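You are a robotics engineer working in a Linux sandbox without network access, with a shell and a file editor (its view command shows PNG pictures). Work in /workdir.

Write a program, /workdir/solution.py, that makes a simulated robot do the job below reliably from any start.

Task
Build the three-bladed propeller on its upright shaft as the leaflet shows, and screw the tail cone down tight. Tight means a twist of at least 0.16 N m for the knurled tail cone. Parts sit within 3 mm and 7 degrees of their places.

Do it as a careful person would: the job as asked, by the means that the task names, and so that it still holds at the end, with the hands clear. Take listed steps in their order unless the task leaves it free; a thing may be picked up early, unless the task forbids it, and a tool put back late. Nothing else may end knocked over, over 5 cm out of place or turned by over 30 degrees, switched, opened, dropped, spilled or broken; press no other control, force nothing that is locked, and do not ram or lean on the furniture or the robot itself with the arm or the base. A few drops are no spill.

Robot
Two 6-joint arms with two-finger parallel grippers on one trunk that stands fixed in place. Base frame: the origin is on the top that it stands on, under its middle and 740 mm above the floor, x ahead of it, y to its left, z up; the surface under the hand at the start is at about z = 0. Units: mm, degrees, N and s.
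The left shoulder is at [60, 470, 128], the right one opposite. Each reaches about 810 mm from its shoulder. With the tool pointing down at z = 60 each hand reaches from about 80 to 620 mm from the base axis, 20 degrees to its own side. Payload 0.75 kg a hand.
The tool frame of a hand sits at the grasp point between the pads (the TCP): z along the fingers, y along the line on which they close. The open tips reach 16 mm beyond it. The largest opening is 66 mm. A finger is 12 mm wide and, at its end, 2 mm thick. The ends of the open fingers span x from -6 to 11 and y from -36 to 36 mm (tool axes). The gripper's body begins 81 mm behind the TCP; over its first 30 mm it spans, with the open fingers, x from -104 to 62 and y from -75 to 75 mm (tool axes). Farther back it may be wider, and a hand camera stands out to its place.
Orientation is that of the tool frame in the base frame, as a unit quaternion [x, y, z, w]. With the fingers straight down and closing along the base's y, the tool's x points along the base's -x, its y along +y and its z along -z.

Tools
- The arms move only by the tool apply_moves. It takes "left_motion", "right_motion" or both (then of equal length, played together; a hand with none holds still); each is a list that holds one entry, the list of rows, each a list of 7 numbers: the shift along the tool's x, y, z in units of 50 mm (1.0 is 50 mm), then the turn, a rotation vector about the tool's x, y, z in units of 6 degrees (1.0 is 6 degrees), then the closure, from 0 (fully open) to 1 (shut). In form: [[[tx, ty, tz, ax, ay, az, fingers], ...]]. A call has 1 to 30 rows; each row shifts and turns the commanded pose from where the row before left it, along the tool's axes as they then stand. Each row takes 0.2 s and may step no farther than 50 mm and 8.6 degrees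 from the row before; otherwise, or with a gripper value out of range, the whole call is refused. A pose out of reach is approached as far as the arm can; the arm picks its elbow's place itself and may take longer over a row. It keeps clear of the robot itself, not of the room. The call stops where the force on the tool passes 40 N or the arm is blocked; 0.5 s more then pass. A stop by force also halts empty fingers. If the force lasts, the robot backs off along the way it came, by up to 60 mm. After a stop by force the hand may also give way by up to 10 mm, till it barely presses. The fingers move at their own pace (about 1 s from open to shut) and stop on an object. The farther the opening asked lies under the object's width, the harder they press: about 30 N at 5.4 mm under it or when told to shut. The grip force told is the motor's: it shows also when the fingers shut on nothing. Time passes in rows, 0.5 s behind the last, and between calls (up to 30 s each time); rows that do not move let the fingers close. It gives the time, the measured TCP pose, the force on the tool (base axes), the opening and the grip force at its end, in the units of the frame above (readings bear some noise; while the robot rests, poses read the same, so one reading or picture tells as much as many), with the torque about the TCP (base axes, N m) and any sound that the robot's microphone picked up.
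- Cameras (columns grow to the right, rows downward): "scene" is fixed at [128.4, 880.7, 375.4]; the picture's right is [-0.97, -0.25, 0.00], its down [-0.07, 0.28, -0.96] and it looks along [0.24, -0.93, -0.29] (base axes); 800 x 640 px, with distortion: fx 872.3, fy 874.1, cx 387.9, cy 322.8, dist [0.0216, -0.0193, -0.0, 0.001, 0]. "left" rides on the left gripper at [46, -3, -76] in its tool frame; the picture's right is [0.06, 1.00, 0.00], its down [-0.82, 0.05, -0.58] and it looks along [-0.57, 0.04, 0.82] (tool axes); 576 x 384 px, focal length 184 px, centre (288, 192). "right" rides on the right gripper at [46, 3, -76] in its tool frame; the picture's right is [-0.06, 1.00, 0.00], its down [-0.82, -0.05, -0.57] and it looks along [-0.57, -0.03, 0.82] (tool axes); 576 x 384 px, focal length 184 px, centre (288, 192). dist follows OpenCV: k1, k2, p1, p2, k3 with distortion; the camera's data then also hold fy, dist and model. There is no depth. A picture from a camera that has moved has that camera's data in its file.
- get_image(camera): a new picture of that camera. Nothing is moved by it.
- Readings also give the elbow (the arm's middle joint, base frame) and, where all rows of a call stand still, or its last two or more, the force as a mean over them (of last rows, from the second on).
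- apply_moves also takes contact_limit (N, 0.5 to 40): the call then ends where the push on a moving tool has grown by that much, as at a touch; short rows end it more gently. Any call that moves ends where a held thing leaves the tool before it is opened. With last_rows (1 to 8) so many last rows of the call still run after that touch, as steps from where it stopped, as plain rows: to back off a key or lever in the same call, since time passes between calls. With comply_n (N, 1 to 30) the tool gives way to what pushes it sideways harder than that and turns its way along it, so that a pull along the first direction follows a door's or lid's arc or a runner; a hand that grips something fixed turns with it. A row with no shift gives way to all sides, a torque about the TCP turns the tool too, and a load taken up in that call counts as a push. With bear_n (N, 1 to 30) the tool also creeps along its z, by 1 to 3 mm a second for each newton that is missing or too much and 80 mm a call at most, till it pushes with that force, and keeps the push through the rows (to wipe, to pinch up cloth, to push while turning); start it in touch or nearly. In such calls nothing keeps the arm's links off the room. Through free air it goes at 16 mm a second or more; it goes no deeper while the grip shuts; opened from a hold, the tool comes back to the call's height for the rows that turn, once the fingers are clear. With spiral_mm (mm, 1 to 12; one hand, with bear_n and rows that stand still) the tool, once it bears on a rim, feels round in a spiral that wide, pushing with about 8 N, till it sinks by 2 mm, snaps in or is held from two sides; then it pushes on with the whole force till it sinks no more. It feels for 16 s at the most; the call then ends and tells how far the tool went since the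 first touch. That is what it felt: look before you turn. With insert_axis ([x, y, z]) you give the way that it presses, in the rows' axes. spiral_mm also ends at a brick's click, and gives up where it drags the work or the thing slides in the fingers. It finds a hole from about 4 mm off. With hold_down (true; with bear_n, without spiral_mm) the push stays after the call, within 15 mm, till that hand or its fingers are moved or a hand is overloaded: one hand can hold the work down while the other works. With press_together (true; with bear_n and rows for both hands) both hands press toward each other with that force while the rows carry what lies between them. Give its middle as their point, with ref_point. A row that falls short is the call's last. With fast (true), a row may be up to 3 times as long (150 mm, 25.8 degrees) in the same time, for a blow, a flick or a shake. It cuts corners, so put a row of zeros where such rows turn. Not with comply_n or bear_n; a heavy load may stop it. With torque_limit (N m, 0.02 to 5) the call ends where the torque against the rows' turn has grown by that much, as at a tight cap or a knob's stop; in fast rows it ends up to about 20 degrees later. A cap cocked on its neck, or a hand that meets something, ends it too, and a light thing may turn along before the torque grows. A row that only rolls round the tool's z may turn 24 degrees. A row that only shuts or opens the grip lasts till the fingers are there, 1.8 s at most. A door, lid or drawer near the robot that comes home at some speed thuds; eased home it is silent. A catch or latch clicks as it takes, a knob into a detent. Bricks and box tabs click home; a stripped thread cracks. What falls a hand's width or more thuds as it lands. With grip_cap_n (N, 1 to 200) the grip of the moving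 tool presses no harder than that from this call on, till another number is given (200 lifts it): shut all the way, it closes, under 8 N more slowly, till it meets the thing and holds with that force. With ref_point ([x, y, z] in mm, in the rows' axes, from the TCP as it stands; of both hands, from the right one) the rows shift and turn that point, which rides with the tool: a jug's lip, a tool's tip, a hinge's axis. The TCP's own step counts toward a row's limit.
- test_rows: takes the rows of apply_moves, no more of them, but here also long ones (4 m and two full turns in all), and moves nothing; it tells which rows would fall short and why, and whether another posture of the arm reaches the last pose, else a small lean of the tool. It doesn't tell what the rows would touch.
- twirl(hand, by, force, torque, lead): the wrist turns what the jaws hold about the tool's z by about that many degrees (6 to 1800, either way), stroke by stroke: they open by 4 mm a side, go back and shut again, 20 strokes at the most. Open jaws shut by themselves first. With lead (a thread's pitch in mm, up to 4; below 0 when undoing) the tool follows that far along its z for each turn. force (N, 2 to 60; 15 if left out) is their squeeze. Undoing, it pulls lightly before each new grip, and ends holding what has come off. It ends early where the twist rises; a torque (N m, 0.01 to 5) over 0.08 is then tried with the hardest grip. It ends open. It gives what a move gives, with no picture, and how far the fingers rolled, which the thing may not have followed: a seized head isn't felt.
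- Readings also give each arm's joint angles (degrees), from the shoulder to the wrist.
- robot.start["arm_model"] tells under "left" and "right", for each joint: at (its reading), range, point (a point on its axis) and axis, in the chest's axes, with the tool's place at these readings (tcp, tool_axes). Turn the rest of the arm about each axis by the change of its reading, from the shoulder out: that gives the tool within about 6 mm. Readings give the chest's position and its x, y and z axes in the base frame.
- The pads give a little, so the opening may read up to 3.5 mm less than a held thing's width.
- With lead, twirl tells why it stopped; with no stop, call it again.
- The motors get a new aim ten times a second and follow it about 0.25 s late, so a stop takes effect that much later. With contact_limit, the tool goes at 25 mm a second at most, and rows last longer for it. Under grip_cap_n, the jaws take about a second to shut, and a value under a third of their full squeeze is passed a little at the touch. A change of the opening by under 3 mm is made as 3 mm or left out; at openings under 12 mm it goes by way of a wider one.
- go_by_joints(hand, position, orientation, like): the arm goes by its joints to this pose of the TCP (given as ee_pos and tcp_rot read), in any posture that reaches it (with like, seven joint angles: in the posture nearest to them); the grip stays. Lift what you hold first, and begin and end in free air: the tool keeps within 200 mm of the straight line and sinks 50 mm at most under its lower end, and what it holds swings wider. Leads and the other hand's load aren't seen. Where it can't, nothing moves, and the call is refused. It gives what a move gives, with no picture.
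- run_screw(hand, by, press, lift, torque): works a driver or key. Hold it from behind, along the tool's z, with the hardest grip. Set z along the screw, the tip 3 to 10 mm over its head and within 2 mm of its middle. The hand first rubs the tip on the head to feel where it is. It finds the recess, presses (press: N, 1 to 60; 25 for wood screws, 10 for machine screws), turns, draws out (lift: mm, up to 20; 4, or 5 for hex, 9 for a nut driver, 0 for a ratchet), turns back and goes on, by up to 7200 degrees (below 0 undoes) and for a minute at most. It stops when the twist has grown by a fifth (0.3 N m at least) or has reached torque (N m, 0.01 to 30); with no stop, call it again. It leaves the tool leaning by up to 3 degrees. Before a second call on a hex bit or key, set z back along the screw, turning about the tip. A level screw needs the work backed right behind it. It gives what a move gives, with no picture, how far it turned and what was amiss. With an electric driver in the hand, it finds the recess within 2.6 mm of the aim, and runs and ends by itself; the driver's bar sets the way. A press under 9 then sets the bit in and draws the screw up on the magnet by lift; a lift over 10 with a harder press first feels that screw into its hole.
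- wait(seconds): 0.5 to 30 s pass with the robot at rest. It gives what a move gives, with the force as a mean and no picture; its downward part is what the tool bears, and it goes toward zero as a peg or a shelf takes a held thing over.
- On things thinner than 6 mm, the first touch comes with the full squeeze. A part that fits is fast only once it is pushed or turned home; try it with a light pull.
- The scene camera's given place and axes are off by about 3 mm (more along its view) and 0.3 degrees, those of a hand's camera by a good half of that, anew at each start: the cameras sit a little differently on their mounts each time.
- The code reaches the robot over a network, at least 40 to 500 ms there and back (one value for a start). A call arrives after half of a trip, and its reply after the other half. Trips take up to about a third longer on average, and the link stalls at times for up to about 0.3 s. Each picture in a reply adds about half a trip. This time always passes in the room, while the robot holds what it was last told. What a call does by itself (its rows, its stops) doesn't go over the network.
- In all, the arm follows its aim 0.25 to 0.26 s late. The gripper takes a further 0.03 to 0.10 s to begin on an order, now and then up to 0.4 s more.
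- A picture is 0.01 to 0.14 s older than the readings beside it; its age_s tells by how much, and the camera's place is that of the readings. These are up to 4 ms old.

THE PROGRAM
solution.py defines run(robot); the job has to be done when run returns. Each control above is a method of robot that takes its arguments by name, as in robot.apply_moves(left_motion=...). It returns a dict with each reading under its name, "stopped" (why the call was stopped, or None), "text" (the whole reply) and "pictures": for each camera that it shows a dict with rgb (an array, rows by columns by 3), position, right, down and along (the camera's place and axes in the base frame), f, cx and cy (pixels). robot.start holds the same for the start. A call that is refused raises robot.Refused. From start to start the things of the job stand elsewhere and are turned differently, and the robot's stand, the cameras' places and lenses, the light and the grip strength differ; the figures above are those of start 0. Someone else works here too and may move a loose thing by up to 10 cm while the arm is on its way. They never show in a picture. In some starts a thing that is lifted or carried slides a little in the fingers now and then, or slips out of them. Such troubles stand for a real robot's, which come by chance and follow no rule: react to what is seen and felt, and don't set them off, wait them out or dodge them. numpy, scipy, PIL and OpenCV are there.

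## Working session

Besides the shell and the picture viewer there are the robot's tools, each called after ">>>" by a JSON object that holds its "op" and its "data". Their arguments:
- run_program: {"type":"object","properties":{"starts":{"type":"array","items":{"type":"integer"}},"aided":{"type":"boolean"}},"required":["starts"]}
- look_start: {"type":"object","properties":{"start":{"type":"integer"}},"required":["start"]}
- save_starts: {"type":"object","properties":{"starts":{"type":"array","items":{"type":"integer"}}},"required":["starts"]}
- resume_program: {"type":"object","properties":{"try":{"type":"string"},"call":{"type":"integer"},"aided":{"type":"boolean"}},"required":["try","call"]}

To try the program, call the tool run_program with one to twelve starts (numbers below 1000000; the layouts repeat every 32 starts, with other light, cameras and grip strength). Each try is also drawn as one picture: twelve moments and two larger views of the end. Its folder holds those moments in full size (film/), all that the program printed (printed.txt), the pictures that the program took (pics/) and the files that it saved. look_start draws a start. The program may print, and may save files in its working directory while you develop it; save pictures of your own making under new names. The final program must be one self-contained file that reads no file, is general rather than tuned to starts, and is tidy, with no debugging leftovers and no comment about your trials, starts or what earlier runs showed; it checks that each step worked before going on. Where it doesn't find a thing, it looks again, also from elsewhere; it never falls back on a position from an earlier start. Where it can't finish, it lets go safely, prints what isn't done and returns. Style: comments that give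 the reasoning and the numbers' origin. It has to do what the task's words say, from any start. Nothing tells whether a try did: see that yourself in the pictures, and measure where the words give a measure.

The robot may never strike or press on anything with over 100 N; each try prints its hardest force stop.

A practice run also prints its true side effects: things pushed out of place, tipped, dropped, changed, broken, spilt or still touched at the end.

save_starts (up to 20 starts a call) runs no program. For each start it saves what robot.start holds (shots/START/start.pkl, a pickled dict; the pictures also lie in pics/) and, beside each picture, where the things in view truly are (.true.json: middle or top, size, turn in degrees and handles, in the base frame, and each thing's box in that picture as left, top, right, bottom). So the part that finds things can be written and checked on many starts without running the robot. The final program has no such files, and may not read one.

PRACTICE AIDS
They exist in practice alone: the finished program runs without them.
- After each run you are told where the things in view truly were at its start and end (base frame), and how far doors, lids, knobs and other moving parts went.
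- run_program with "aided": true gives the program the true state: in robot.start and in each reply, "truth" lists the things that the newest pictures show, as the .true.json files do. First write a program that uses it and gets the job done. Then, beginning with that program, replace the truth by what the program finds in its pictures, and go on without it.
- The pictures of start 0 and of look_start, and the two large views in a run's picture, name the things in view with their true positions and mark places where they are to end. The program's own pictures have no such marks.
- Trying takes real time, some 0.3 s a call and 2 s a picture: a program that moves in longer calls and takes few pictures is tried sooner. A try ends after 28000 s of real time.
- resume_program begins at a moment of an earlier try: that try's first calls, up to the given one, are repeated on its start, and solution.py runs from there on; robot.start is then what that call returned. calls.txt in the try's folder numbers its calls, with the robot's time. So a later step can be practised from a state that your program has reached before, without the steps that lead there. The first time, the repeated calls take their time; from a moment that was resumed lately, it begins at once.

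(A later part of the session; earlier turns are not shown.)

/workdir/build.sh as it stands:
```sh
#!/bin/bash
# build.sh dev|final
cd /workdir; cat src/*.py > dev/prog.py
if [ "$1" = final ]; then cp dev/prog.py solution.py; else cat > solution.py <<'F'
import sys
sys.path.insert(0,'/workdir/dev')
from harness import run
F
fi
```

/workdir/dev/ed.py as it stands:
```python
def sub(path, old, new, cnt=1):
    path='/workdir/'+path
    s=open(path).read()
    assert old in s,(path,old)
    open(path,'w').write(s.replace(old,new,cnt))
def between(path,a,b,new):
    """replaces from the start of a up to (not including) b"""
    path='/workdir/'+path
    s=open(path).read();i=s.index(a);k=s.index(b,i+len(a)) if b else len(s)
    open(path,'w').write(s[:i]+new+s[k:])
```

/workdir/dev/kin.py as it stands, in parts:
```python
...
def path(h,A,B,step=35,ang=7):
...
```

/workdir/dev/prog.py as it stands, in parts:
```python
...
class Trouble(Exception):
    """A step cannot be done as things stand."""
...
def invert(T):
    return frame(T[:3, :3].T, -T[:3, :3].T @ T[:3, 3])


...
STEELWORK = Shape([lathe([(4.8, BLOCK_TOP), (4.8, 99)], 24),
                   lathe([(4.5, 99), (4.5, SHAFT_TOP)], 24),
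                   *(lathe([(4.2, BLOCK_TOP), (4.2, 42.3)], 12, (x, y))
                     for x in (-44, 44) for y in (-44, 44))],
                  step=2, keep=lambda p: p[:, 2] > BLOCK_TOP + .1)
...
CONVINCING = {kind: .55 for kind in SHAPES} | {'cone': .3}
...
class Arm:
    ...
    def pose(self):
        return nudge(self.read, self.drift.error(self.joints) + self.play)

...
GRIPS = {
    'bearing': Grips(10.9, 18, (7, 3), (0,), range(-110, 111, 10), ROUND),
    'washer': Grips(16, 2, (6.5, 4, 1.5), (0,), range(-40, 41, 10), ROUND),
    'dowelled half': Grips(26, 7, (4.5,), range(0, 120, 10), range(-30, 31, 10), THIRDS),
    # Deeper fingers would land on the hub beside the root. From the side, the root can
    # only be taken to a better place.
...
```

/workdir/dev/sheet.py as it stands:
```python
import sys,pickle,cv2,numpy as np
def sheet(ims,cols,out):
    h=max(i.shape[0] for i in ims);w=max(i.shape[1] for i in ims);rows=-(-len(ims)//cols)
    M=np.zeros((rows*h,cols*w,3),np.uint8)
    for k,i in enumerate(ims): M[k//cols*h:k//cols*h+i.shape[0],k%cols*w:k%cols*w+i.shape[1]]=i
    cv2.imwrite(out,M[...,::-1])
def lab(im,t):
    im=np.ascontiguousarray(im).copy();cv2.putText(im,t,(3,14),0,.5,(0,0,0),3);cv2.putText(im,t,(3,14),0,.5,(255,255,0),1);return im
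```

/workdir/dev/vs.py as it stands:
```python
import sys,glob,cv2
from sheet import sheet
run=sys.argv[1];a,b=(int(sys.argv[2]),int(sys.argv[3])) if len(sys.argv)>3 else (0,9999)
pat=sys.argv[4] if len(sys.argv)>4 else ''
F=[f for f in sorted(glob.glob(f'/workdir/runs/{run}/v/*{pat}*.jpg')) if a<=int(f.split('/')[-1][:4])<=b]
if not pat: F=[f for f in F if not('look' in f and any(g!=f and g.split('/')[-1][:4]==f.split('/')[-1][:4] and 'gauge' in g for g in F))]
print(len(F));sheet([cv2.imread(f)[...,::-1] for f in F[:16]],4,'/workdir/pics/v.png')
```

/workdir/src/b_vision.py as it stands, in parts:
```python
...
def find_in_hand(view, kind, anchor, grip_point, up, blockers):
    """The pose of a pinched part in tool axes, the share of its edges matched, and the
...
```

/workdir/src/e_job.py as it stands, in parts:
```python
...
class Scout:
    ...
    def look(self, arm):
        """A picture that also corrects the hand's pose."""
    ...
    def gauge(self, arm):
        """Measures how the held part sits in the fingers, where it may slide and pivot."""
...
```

View /workdir/pics/v2.png

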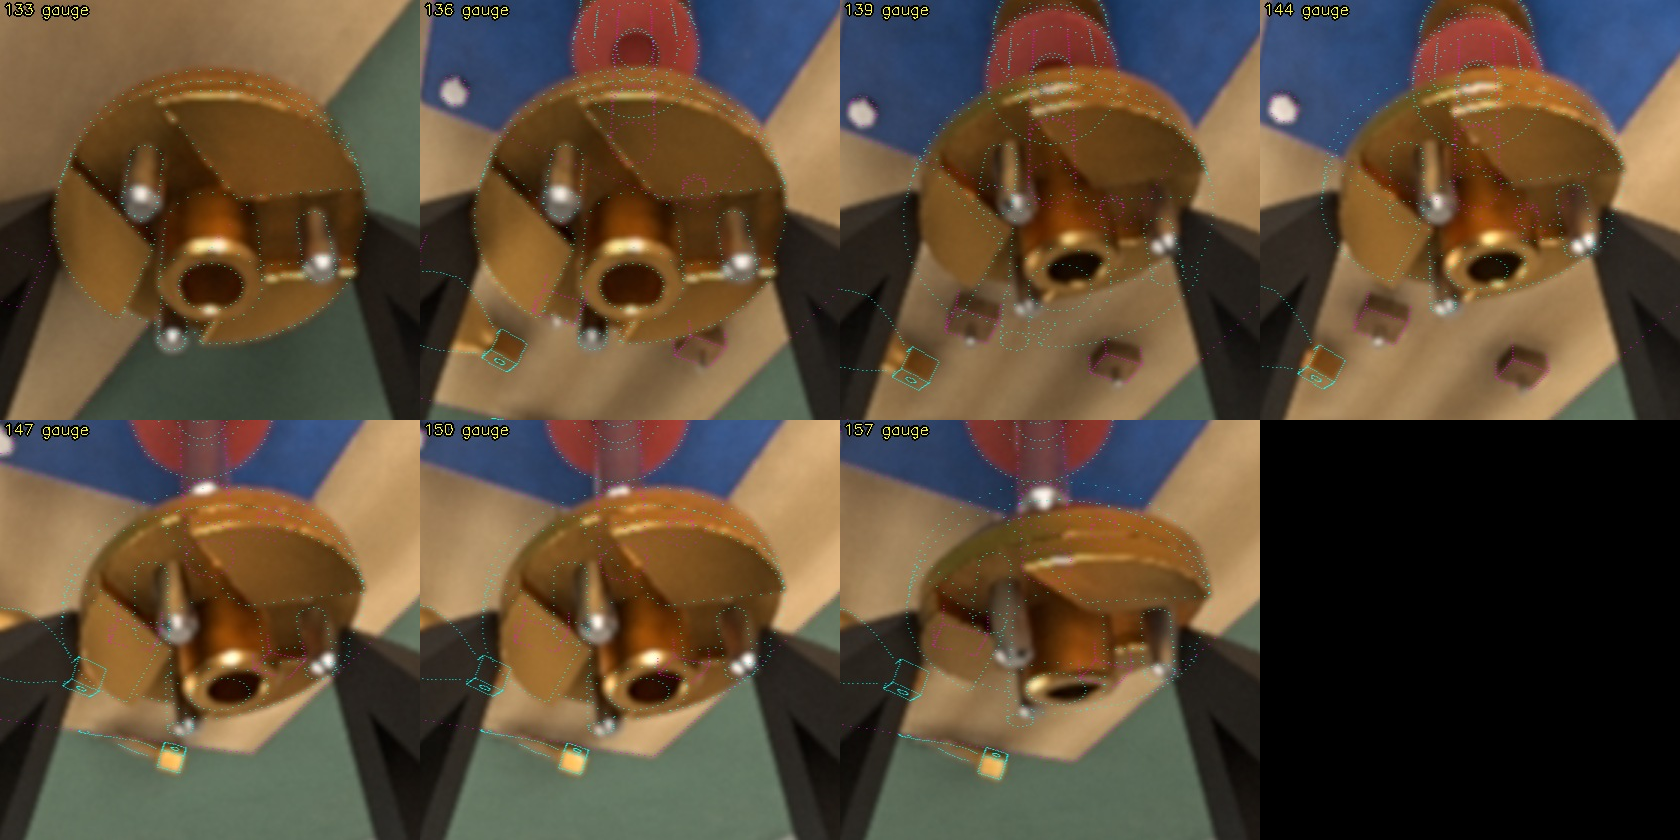

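View /workdir/pics/v.png

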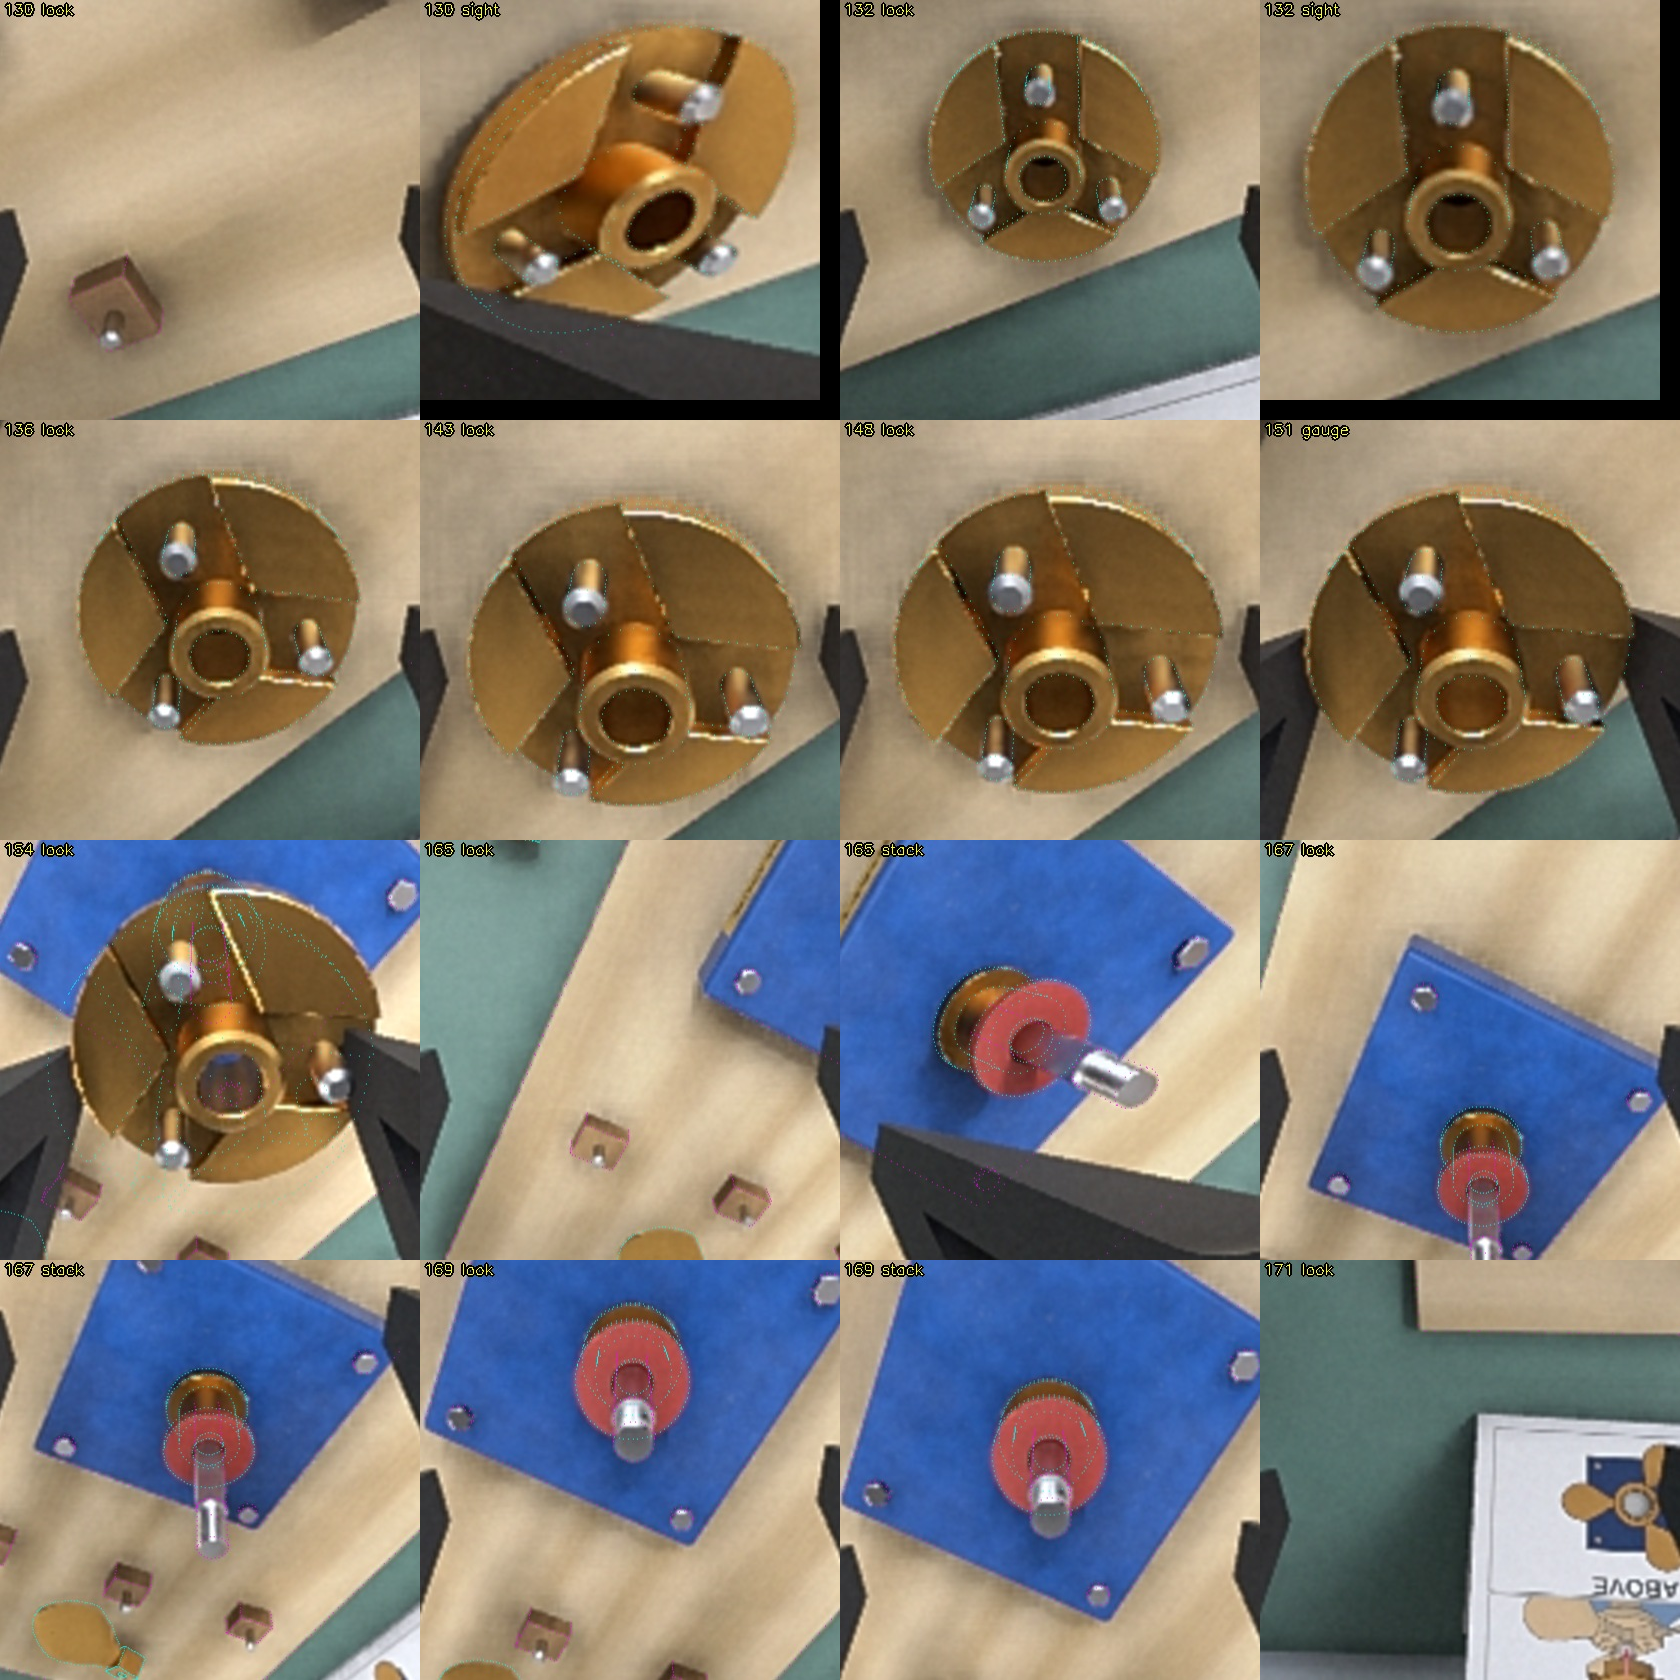

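```bash
cd /workdir && seg(){ awk -F'[][ ]' -v a=$2 -v b=$3 '$2>=a && $2<=b' runs/$1/log.txt | cut -c1-130; echo; }; seg 028_start15 375 520 | grep -v -E "miss|gauge"; seg 028_start11 305 372| grep -v -E "miss|gauge"; python dev/vs.py 028_start15 408 469 look; cp pics/v.png pics/v2.png; python dev/vs.py 028_start11 308 323
```

```text
[379 605s] hub -0.0 -> -89.9
[379 605s] on_stack toothed half 0.61 [ 0.2  0.3  0.8  0.5 -0.2  0.6]
[379 605s] stack [('toot', True)]
[379 605s] CHECKPOINT 379 cone
[380 605s] === PLAN cone left cost 13.1 at [408. 124.  31.] lean 56 grip 50
[386 605s] sight cone 0.82 [408.7 124.4  31.8] tilt 107.1 xhead -112.1 zhead 65
[387 605s] === PLAN cone left cost 13.2 at [409. 124.  32.] lean 48 grip 60
[396 655s] grip left 0 -> 15.35 33.2
[398 655s] picked True lean 49 grip 59
[398 655s] set_down [170.  30.   0.] tilt 0.0 xhead 0.0 zhead 0
[408 677s] CHECKPOINT 408 cone
[410 677s] === PLAN cone right cost 0.8 at [174.  28.   0.] lean 0 grip 0
[418 677s] sight cone 0.44 [172.1  26.9   0.6] tilt 0.1 xhead -0.0 zhead 70
[419 677s] === PLAN cone right cost 0.4 at [172.  27.   1.] lean 0 grip 0
[422 677s] TROUBLE the cone has moved
[422 677s] RECOVER cone 0
[422 677s] CHECKPOINT 422 recover
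[432 677s] hub -0.0 -> -89.9
[432 677s] on_stack cone 0.18 [-2.2 -2.  -1.5 -4.7  5.4 -0.2]
[432 677s] stack []
[457 677s] stock board [319. -16.] leaflet [  0.01 524.74]
[457 677s]     cone 0.31 [113.9 -19.1  17.4] tilt 108.5 xhead 117.5 zhead -60
[457 677s] CHECKPOINT 457 cone
[459 677s] === PLAN cone right cost 14.1 at [114. -19.  17.] lean 49 grip 60
[465 677s] sight cone 0.72 [116.6 -24.3   1.3] tilt 0.4 xhead 0.0 zhead 116
[466 677s] === PLAN cone right cost 0.3 at [117. -24.   1.] lean 0 grip 0
[469 677s] TROUBLE the cone has moved
[469 677s] RECOVER cone 1
[469 677s] CHECKPOINT 469 recover
[479 677s] hub -0.0 -> -90.0
[479 677s] on_stack cone 0.06 [-0.3  0.3 -1.5  0.   1.1  0.1]
[479 677s] stack []
[504 677s] stock board [319. -16.] leaflet [  0.01 524.74]
[504 677s]     cone 0.59 [117.8 -28.7  -0.1] tilt 0.8 xhead 5.7 zhead 72
[504 677s] CHECKPOINT 504 cone
[506 677s] === PLAN cone right cost 1.2 at [118. -29.  -0.] lean 1 grip 0
[512 677s] sight cone 0.45 [117.6 -28.2   0.3] tilt 0.1 xhead -0.0 zhead 82
[513 677s] === PLAN cone right cost 0.6 at [118. -28.   0.] lean 0 grip 0
[520 864s] grip right 0 -> 15.45 32.5

[309 473s] hub 0.3 -> -90.6
[309 473s] on_stack vane 0.72 [ 0.1  0.4 -0.1  2.5 -1.4  1.1]
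[309 473s] on_stack vane 0.72 [-0.1  0.3  0.8 -0.6  3.7 -1.1]
[309 473s] on_stack vane 0.67 [-0.1  0.1  0.5 -2.5 -2.6 -1.3]
[309 473s] stack [('vane', True), ('vane', True), ('vane', True)]
[309 473s] CHECKPOINT 309 toothed half
[310 473s] === PLAN toothed half right cost 0.3 at [370. -61.  12.] lean 0 grip 0
[318 473s] sight toothed half 0.63 [370.6 -60.7  12.2] tilt 0.3 xhead 90.0 zhead -96
[319 473s] === PLAN toothed half right cost 0.3 at [371. -61.  12.] lean 0 grip 0
[322 473s] TROUBLE the toothed half has moved
[322 473s] RECOVER toothed half 0
[322 473s] CHECKPOINT 322 recover
[333 473s] hub -0.0 -> -90.7
[333 473s] on_stack toothed half 0.36 [-1.6 -0.8 -6.6 -0.8  9.   0.1]
[333 473s] stack []
[358 473s] stock board [270. -77.] leaflet [ -0.04 466.63]
[358 473s]     toothed half 1.12 [ 363.2 -157.9   12.4] tilt 0.5 xhead -135.5 zhead -137
[358 473s]     cone 0.60 [405.3  46.1  31.1] tilt 93.7 xhead -6.0 zhead 164
[358 473s] CHECKPOINT 358 toothed half
[360 473s] === PLAN toothed half right cost 0.4 at [ 363. -158.   12.] lean 1 grip 0
[368 473s] sight toothed half 1.12 [ 363.3 -157.9   12.3] tilt 0.5 xhead 100.7 zhead 27
[369 473s] === PLAN toothed half right cost 0.2 at [ 363. -158.   12.] lean 0 grip 0

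24
11
```

View /workdir/pics/v.png

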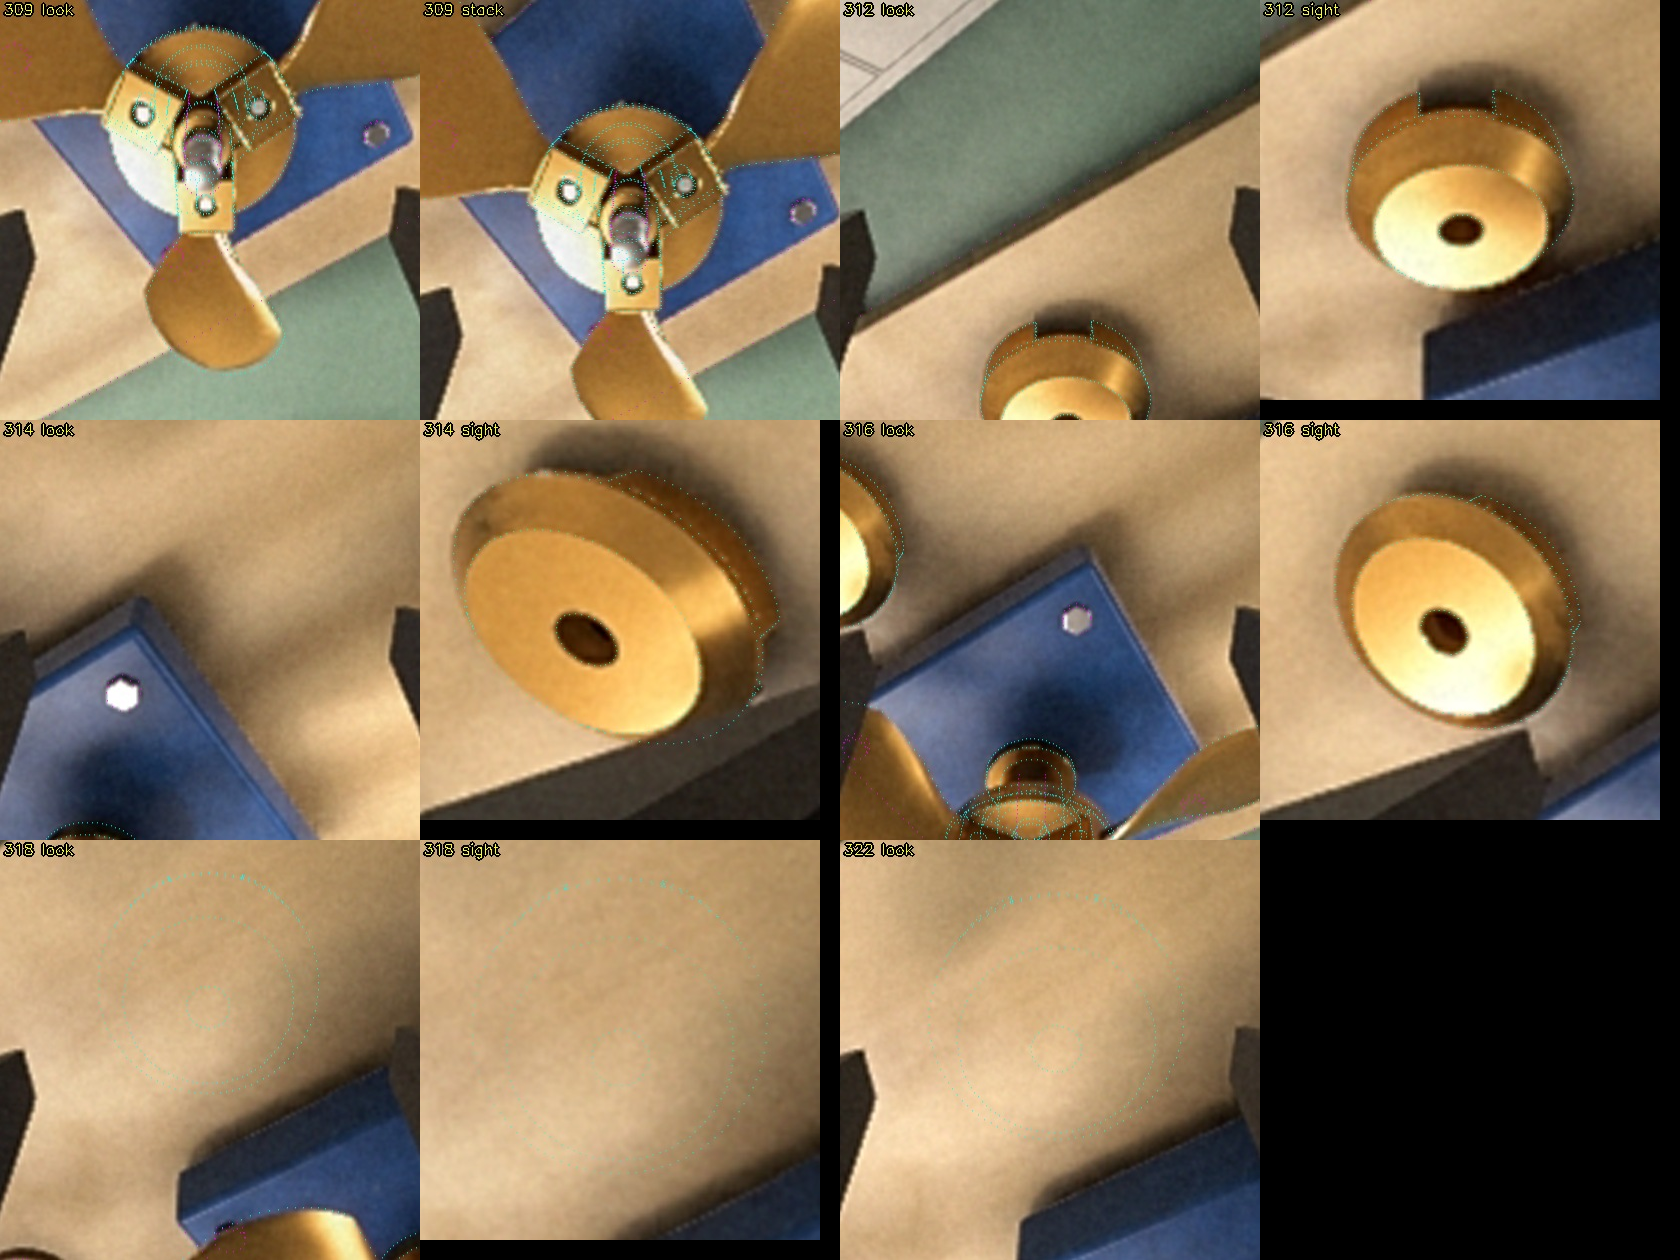

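```bash
cd /workdir && python - <<'E'
import sys,glob,cv2
sys.path.insert(0,'dev')
from sheet import sheet
F=[f for f in sorted(glob.glob('/workdir/runs/028_start15/v/*.jpg')) if (n:=int(f.split('/')[-1][:4])) in (412,414,416,418,422,459,461,463,465,469,512,516,519) and ('sight' in f or n in (422,469,516,519))]
sheet([cv2.imread(f)[...,::-1] for f in F[:12]],4,'/workdir/pics/v2.png')
E
```

```text
(no output)
```

View /workdir/pics/v2.png

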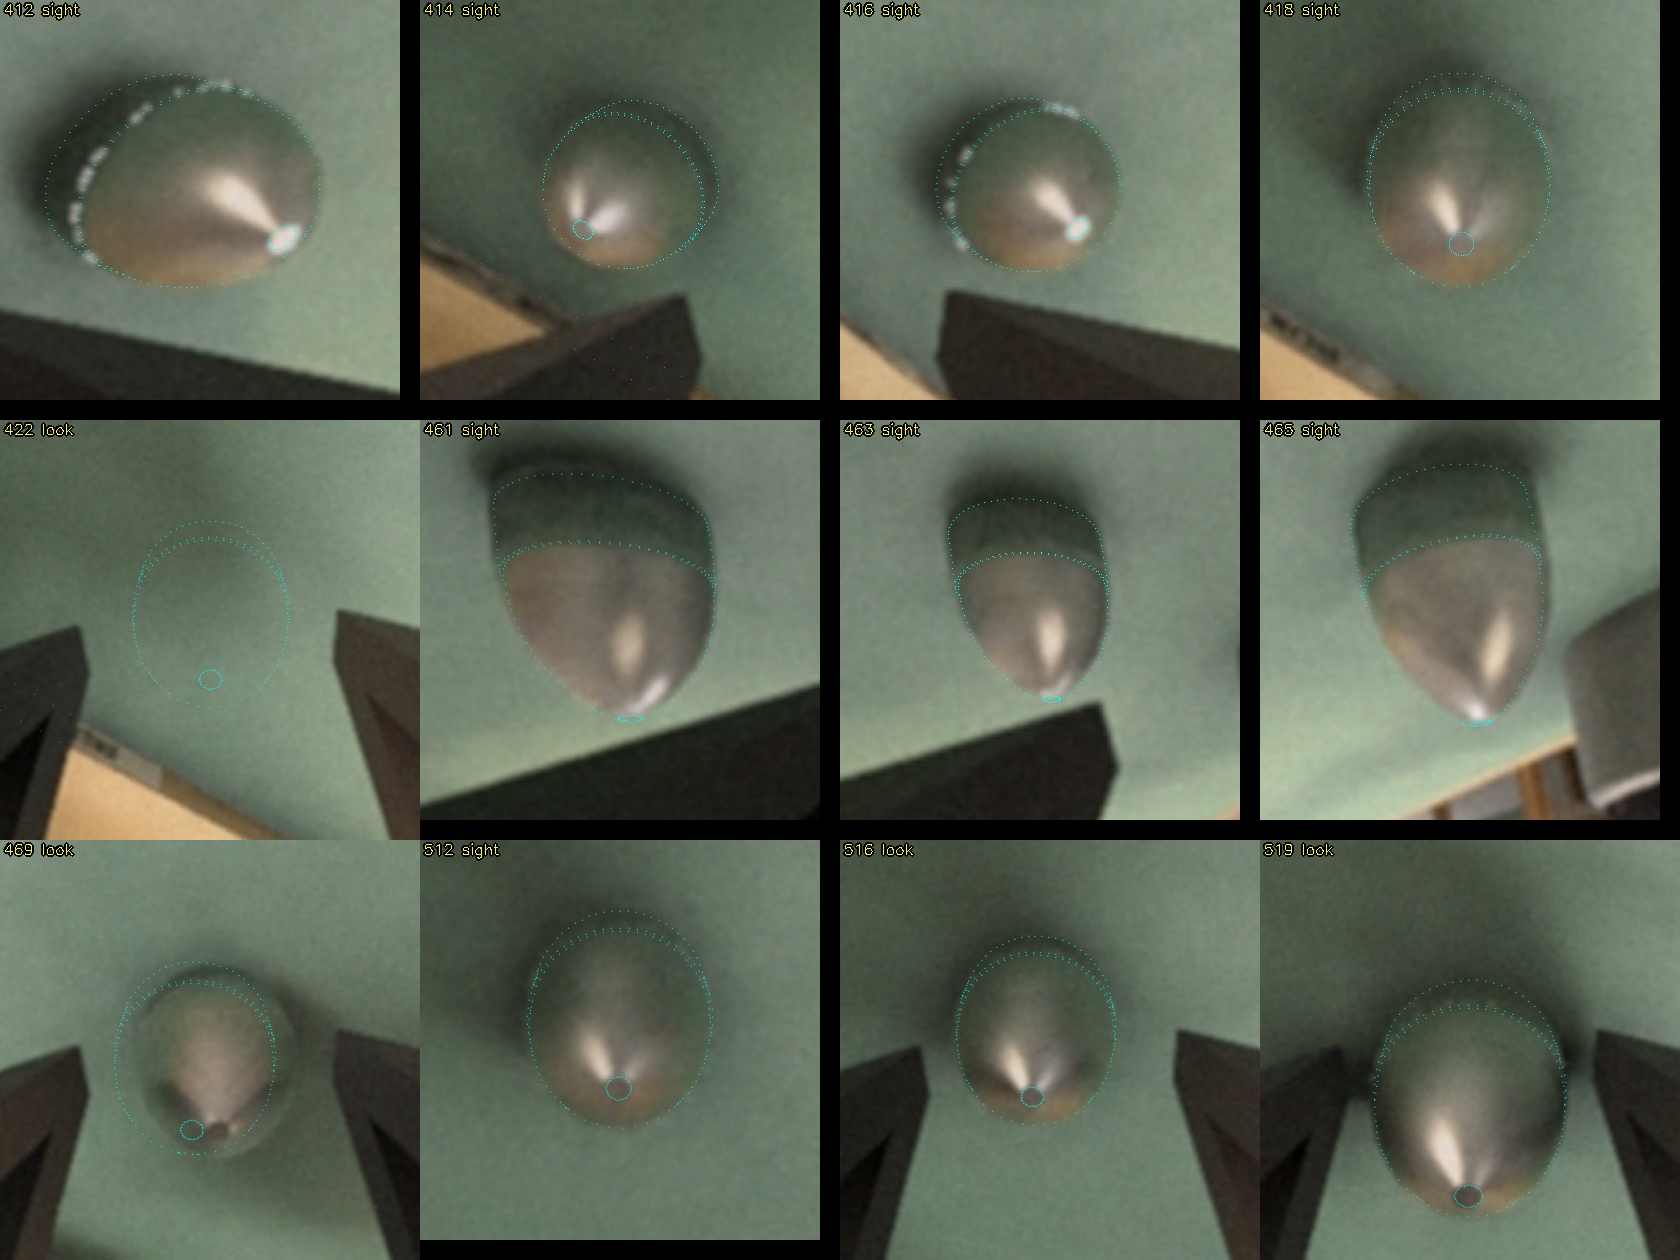

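```bash
cd /workdir && cat > dev/ratios.py <<'E'
import sys,glob,re,numpy as np,collections
A=collections.defaultdict(list)
for f in sorted(g for r in sys.argv[1:] for g in glob.glob(f'/workdir/runs/{r}_start*/log.txt')):
    kind='';S=None;H=[]
    for l in open(f):
        if 'PLAN' in l: kind=l.split('PLAN')[1].split()[0]
        if '] grip' in l: S=[];H.append((kind,l.split()[0][1:],S))
        m=re.match(r'\[(\d+) .*gauge (\S+) ',l)
        if m and S is not None: S.append(float(m[2]))
    for k,n,S in H:
        if S: A[k].append((min(S),S[0],f.split('/')[-2],n,S))
for k,v in A.items():
    print(k,len(v),'median first',np.median([x[1] for x in v]))
    for x in sorted(v)[:4]: print('   ',x[2:])
E
python dev/ratios.py 027 028
```

```text
bearing 21 median first 0.7
    ('028_start13', '40', [0.61, 0.69, 0.73, 0.72, 0.72, 0.76, 0.8])
    ('028_start14', '40', [0.62, 0.63, 0.66, 0.71, 0.72, 0.72])
    ('027_start6', '40', [0.63, 0.71, 0.74, 0.74, 0.76, 0.74, 0.74])
    ('027_start10', '40', [0.64, 0.7, 0.75, 0.75, 0.78, 0.76])
washer 20 median first 0.67
    ('027_start28', '82', [0.64, 0.61, 0.62, 0.57, 0.58, 0.62, 0.67, 0.68, 0.68])
    ('028_start17', '85', [0.62, 0.6, 0.62, 0.6, 0.61, 0.61, 0.69, 0.7, 0.68])
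    ('028_start14', '83', [0.68, 0.62, 0.6, 0.62, 0.6, 0.62, 0.73, 0.77, 0.77])
    ('028_start13', '80', [0.65, 0.64, 0.68, 0.61, 0.75, 0.77, 0.69])
dowelled 22 median first 0.57
    ('028_start14', '131', [0.48, 0.46, 0.22, 0.28, 0.3, 0.3, 0.19])
    ('028_start15', '158', [0.49, 0.51, 0.51, 0.53, 0.54, 0.52])
    ('028_start21', '145', [0.61, 0.55, 0.54, 0.54, 0.51, 0.56])
    ('028_start23', '148', [0.54, 0.53, 0.53, 0.55, 0.57, 0.57])
vane 64 median first 0.715
    ('027_start8', '216', [0.79, 0.7, 0.64, 0.62, 0.6, 0.6, 0.51, 0.42])
    ('028_start15', '203', [0.6, 0.65, 0.62, 0.63, 0.61, 0.48, 0.53])
    ('028_start11', '213', [0.73, 0.74, 0.6, 0.61, 0.58, 0.55, 0.48, 0.6])
    ('028_start13', '163', [0.6, 0.67, 0.54, 0.57, 0.55, 0.56, 0.52, 0.51])
toothed 20 median first 0.68
    ('027_start25', '361', [0.68, 0.55, 0.59, 0.61, 0.61, 0.61, 0.66, 0.58, 0.56])
    ('027_start8', '394', [0.69, 0.57, 0.61, 0.67, 0.63, 0.63])
    ('028_start23', '319', [0.62, 0.58, 0.64, 0.69, 0.61, 0.6])
    ('028_start21', '332', [0.67, 0.59, 0.63, 0.63, 0.65, 0.63, 0.6])
cone 51 median first 0.57
    ('028_start23', '432', [0.33, 0.62, 0.64, 0.6])
    ('028_start17', '413', [0.34, 0.65, 0.62, 0.61, 0.65])
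    ('028_start15', '520', [0.37, 0.54, 0.58, 0.59])
    ('028_start14', '528', [0.38, 0.61, 0.61, 0.61, 0.64, 0.52])
```

```bash
cd /workdir/dev && export OMP_NUM_THREADS=1 OPENBLAS_NUM_THREADS=1 && python - <<'E'
from ed import *
between('src/e_job.py','    def gauge',None,'''    def gauge(self, arm):
        """Measures how the held part sits in the fingers, where it may slide and pivot."""
        part, view = arm.load, self.look(arm)
        if arm.half < GRIPS[part.kind].half - 3:
            raise Trouble(f'the {part.kind} has slipped')
        least = .6 * min(part.score, CONVINCING[part.kind])
        pose, view.pose = view.pose, arm.mount
        blockers = [(STEELWORK, arm.mount @ invert(pose) @ self.bench.board)]
        part.in_hand, part.score, part.anchor = find_in_hand(
            view, part.kind, part.anchor, GRIPS[part.kind].point, arm.pose[2, :3], blockers)
        view.pose = pose
        if part.score < least and not part.fitted:  # no slide or pivot explains the picture
            raise Trouble(f'the {part.kind} hangs askew in the fingers')
        return view


''')
E
cd /workdir && ./build.sh dev && cd dev && python -c "import harness"
```

```text
(no output)
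```

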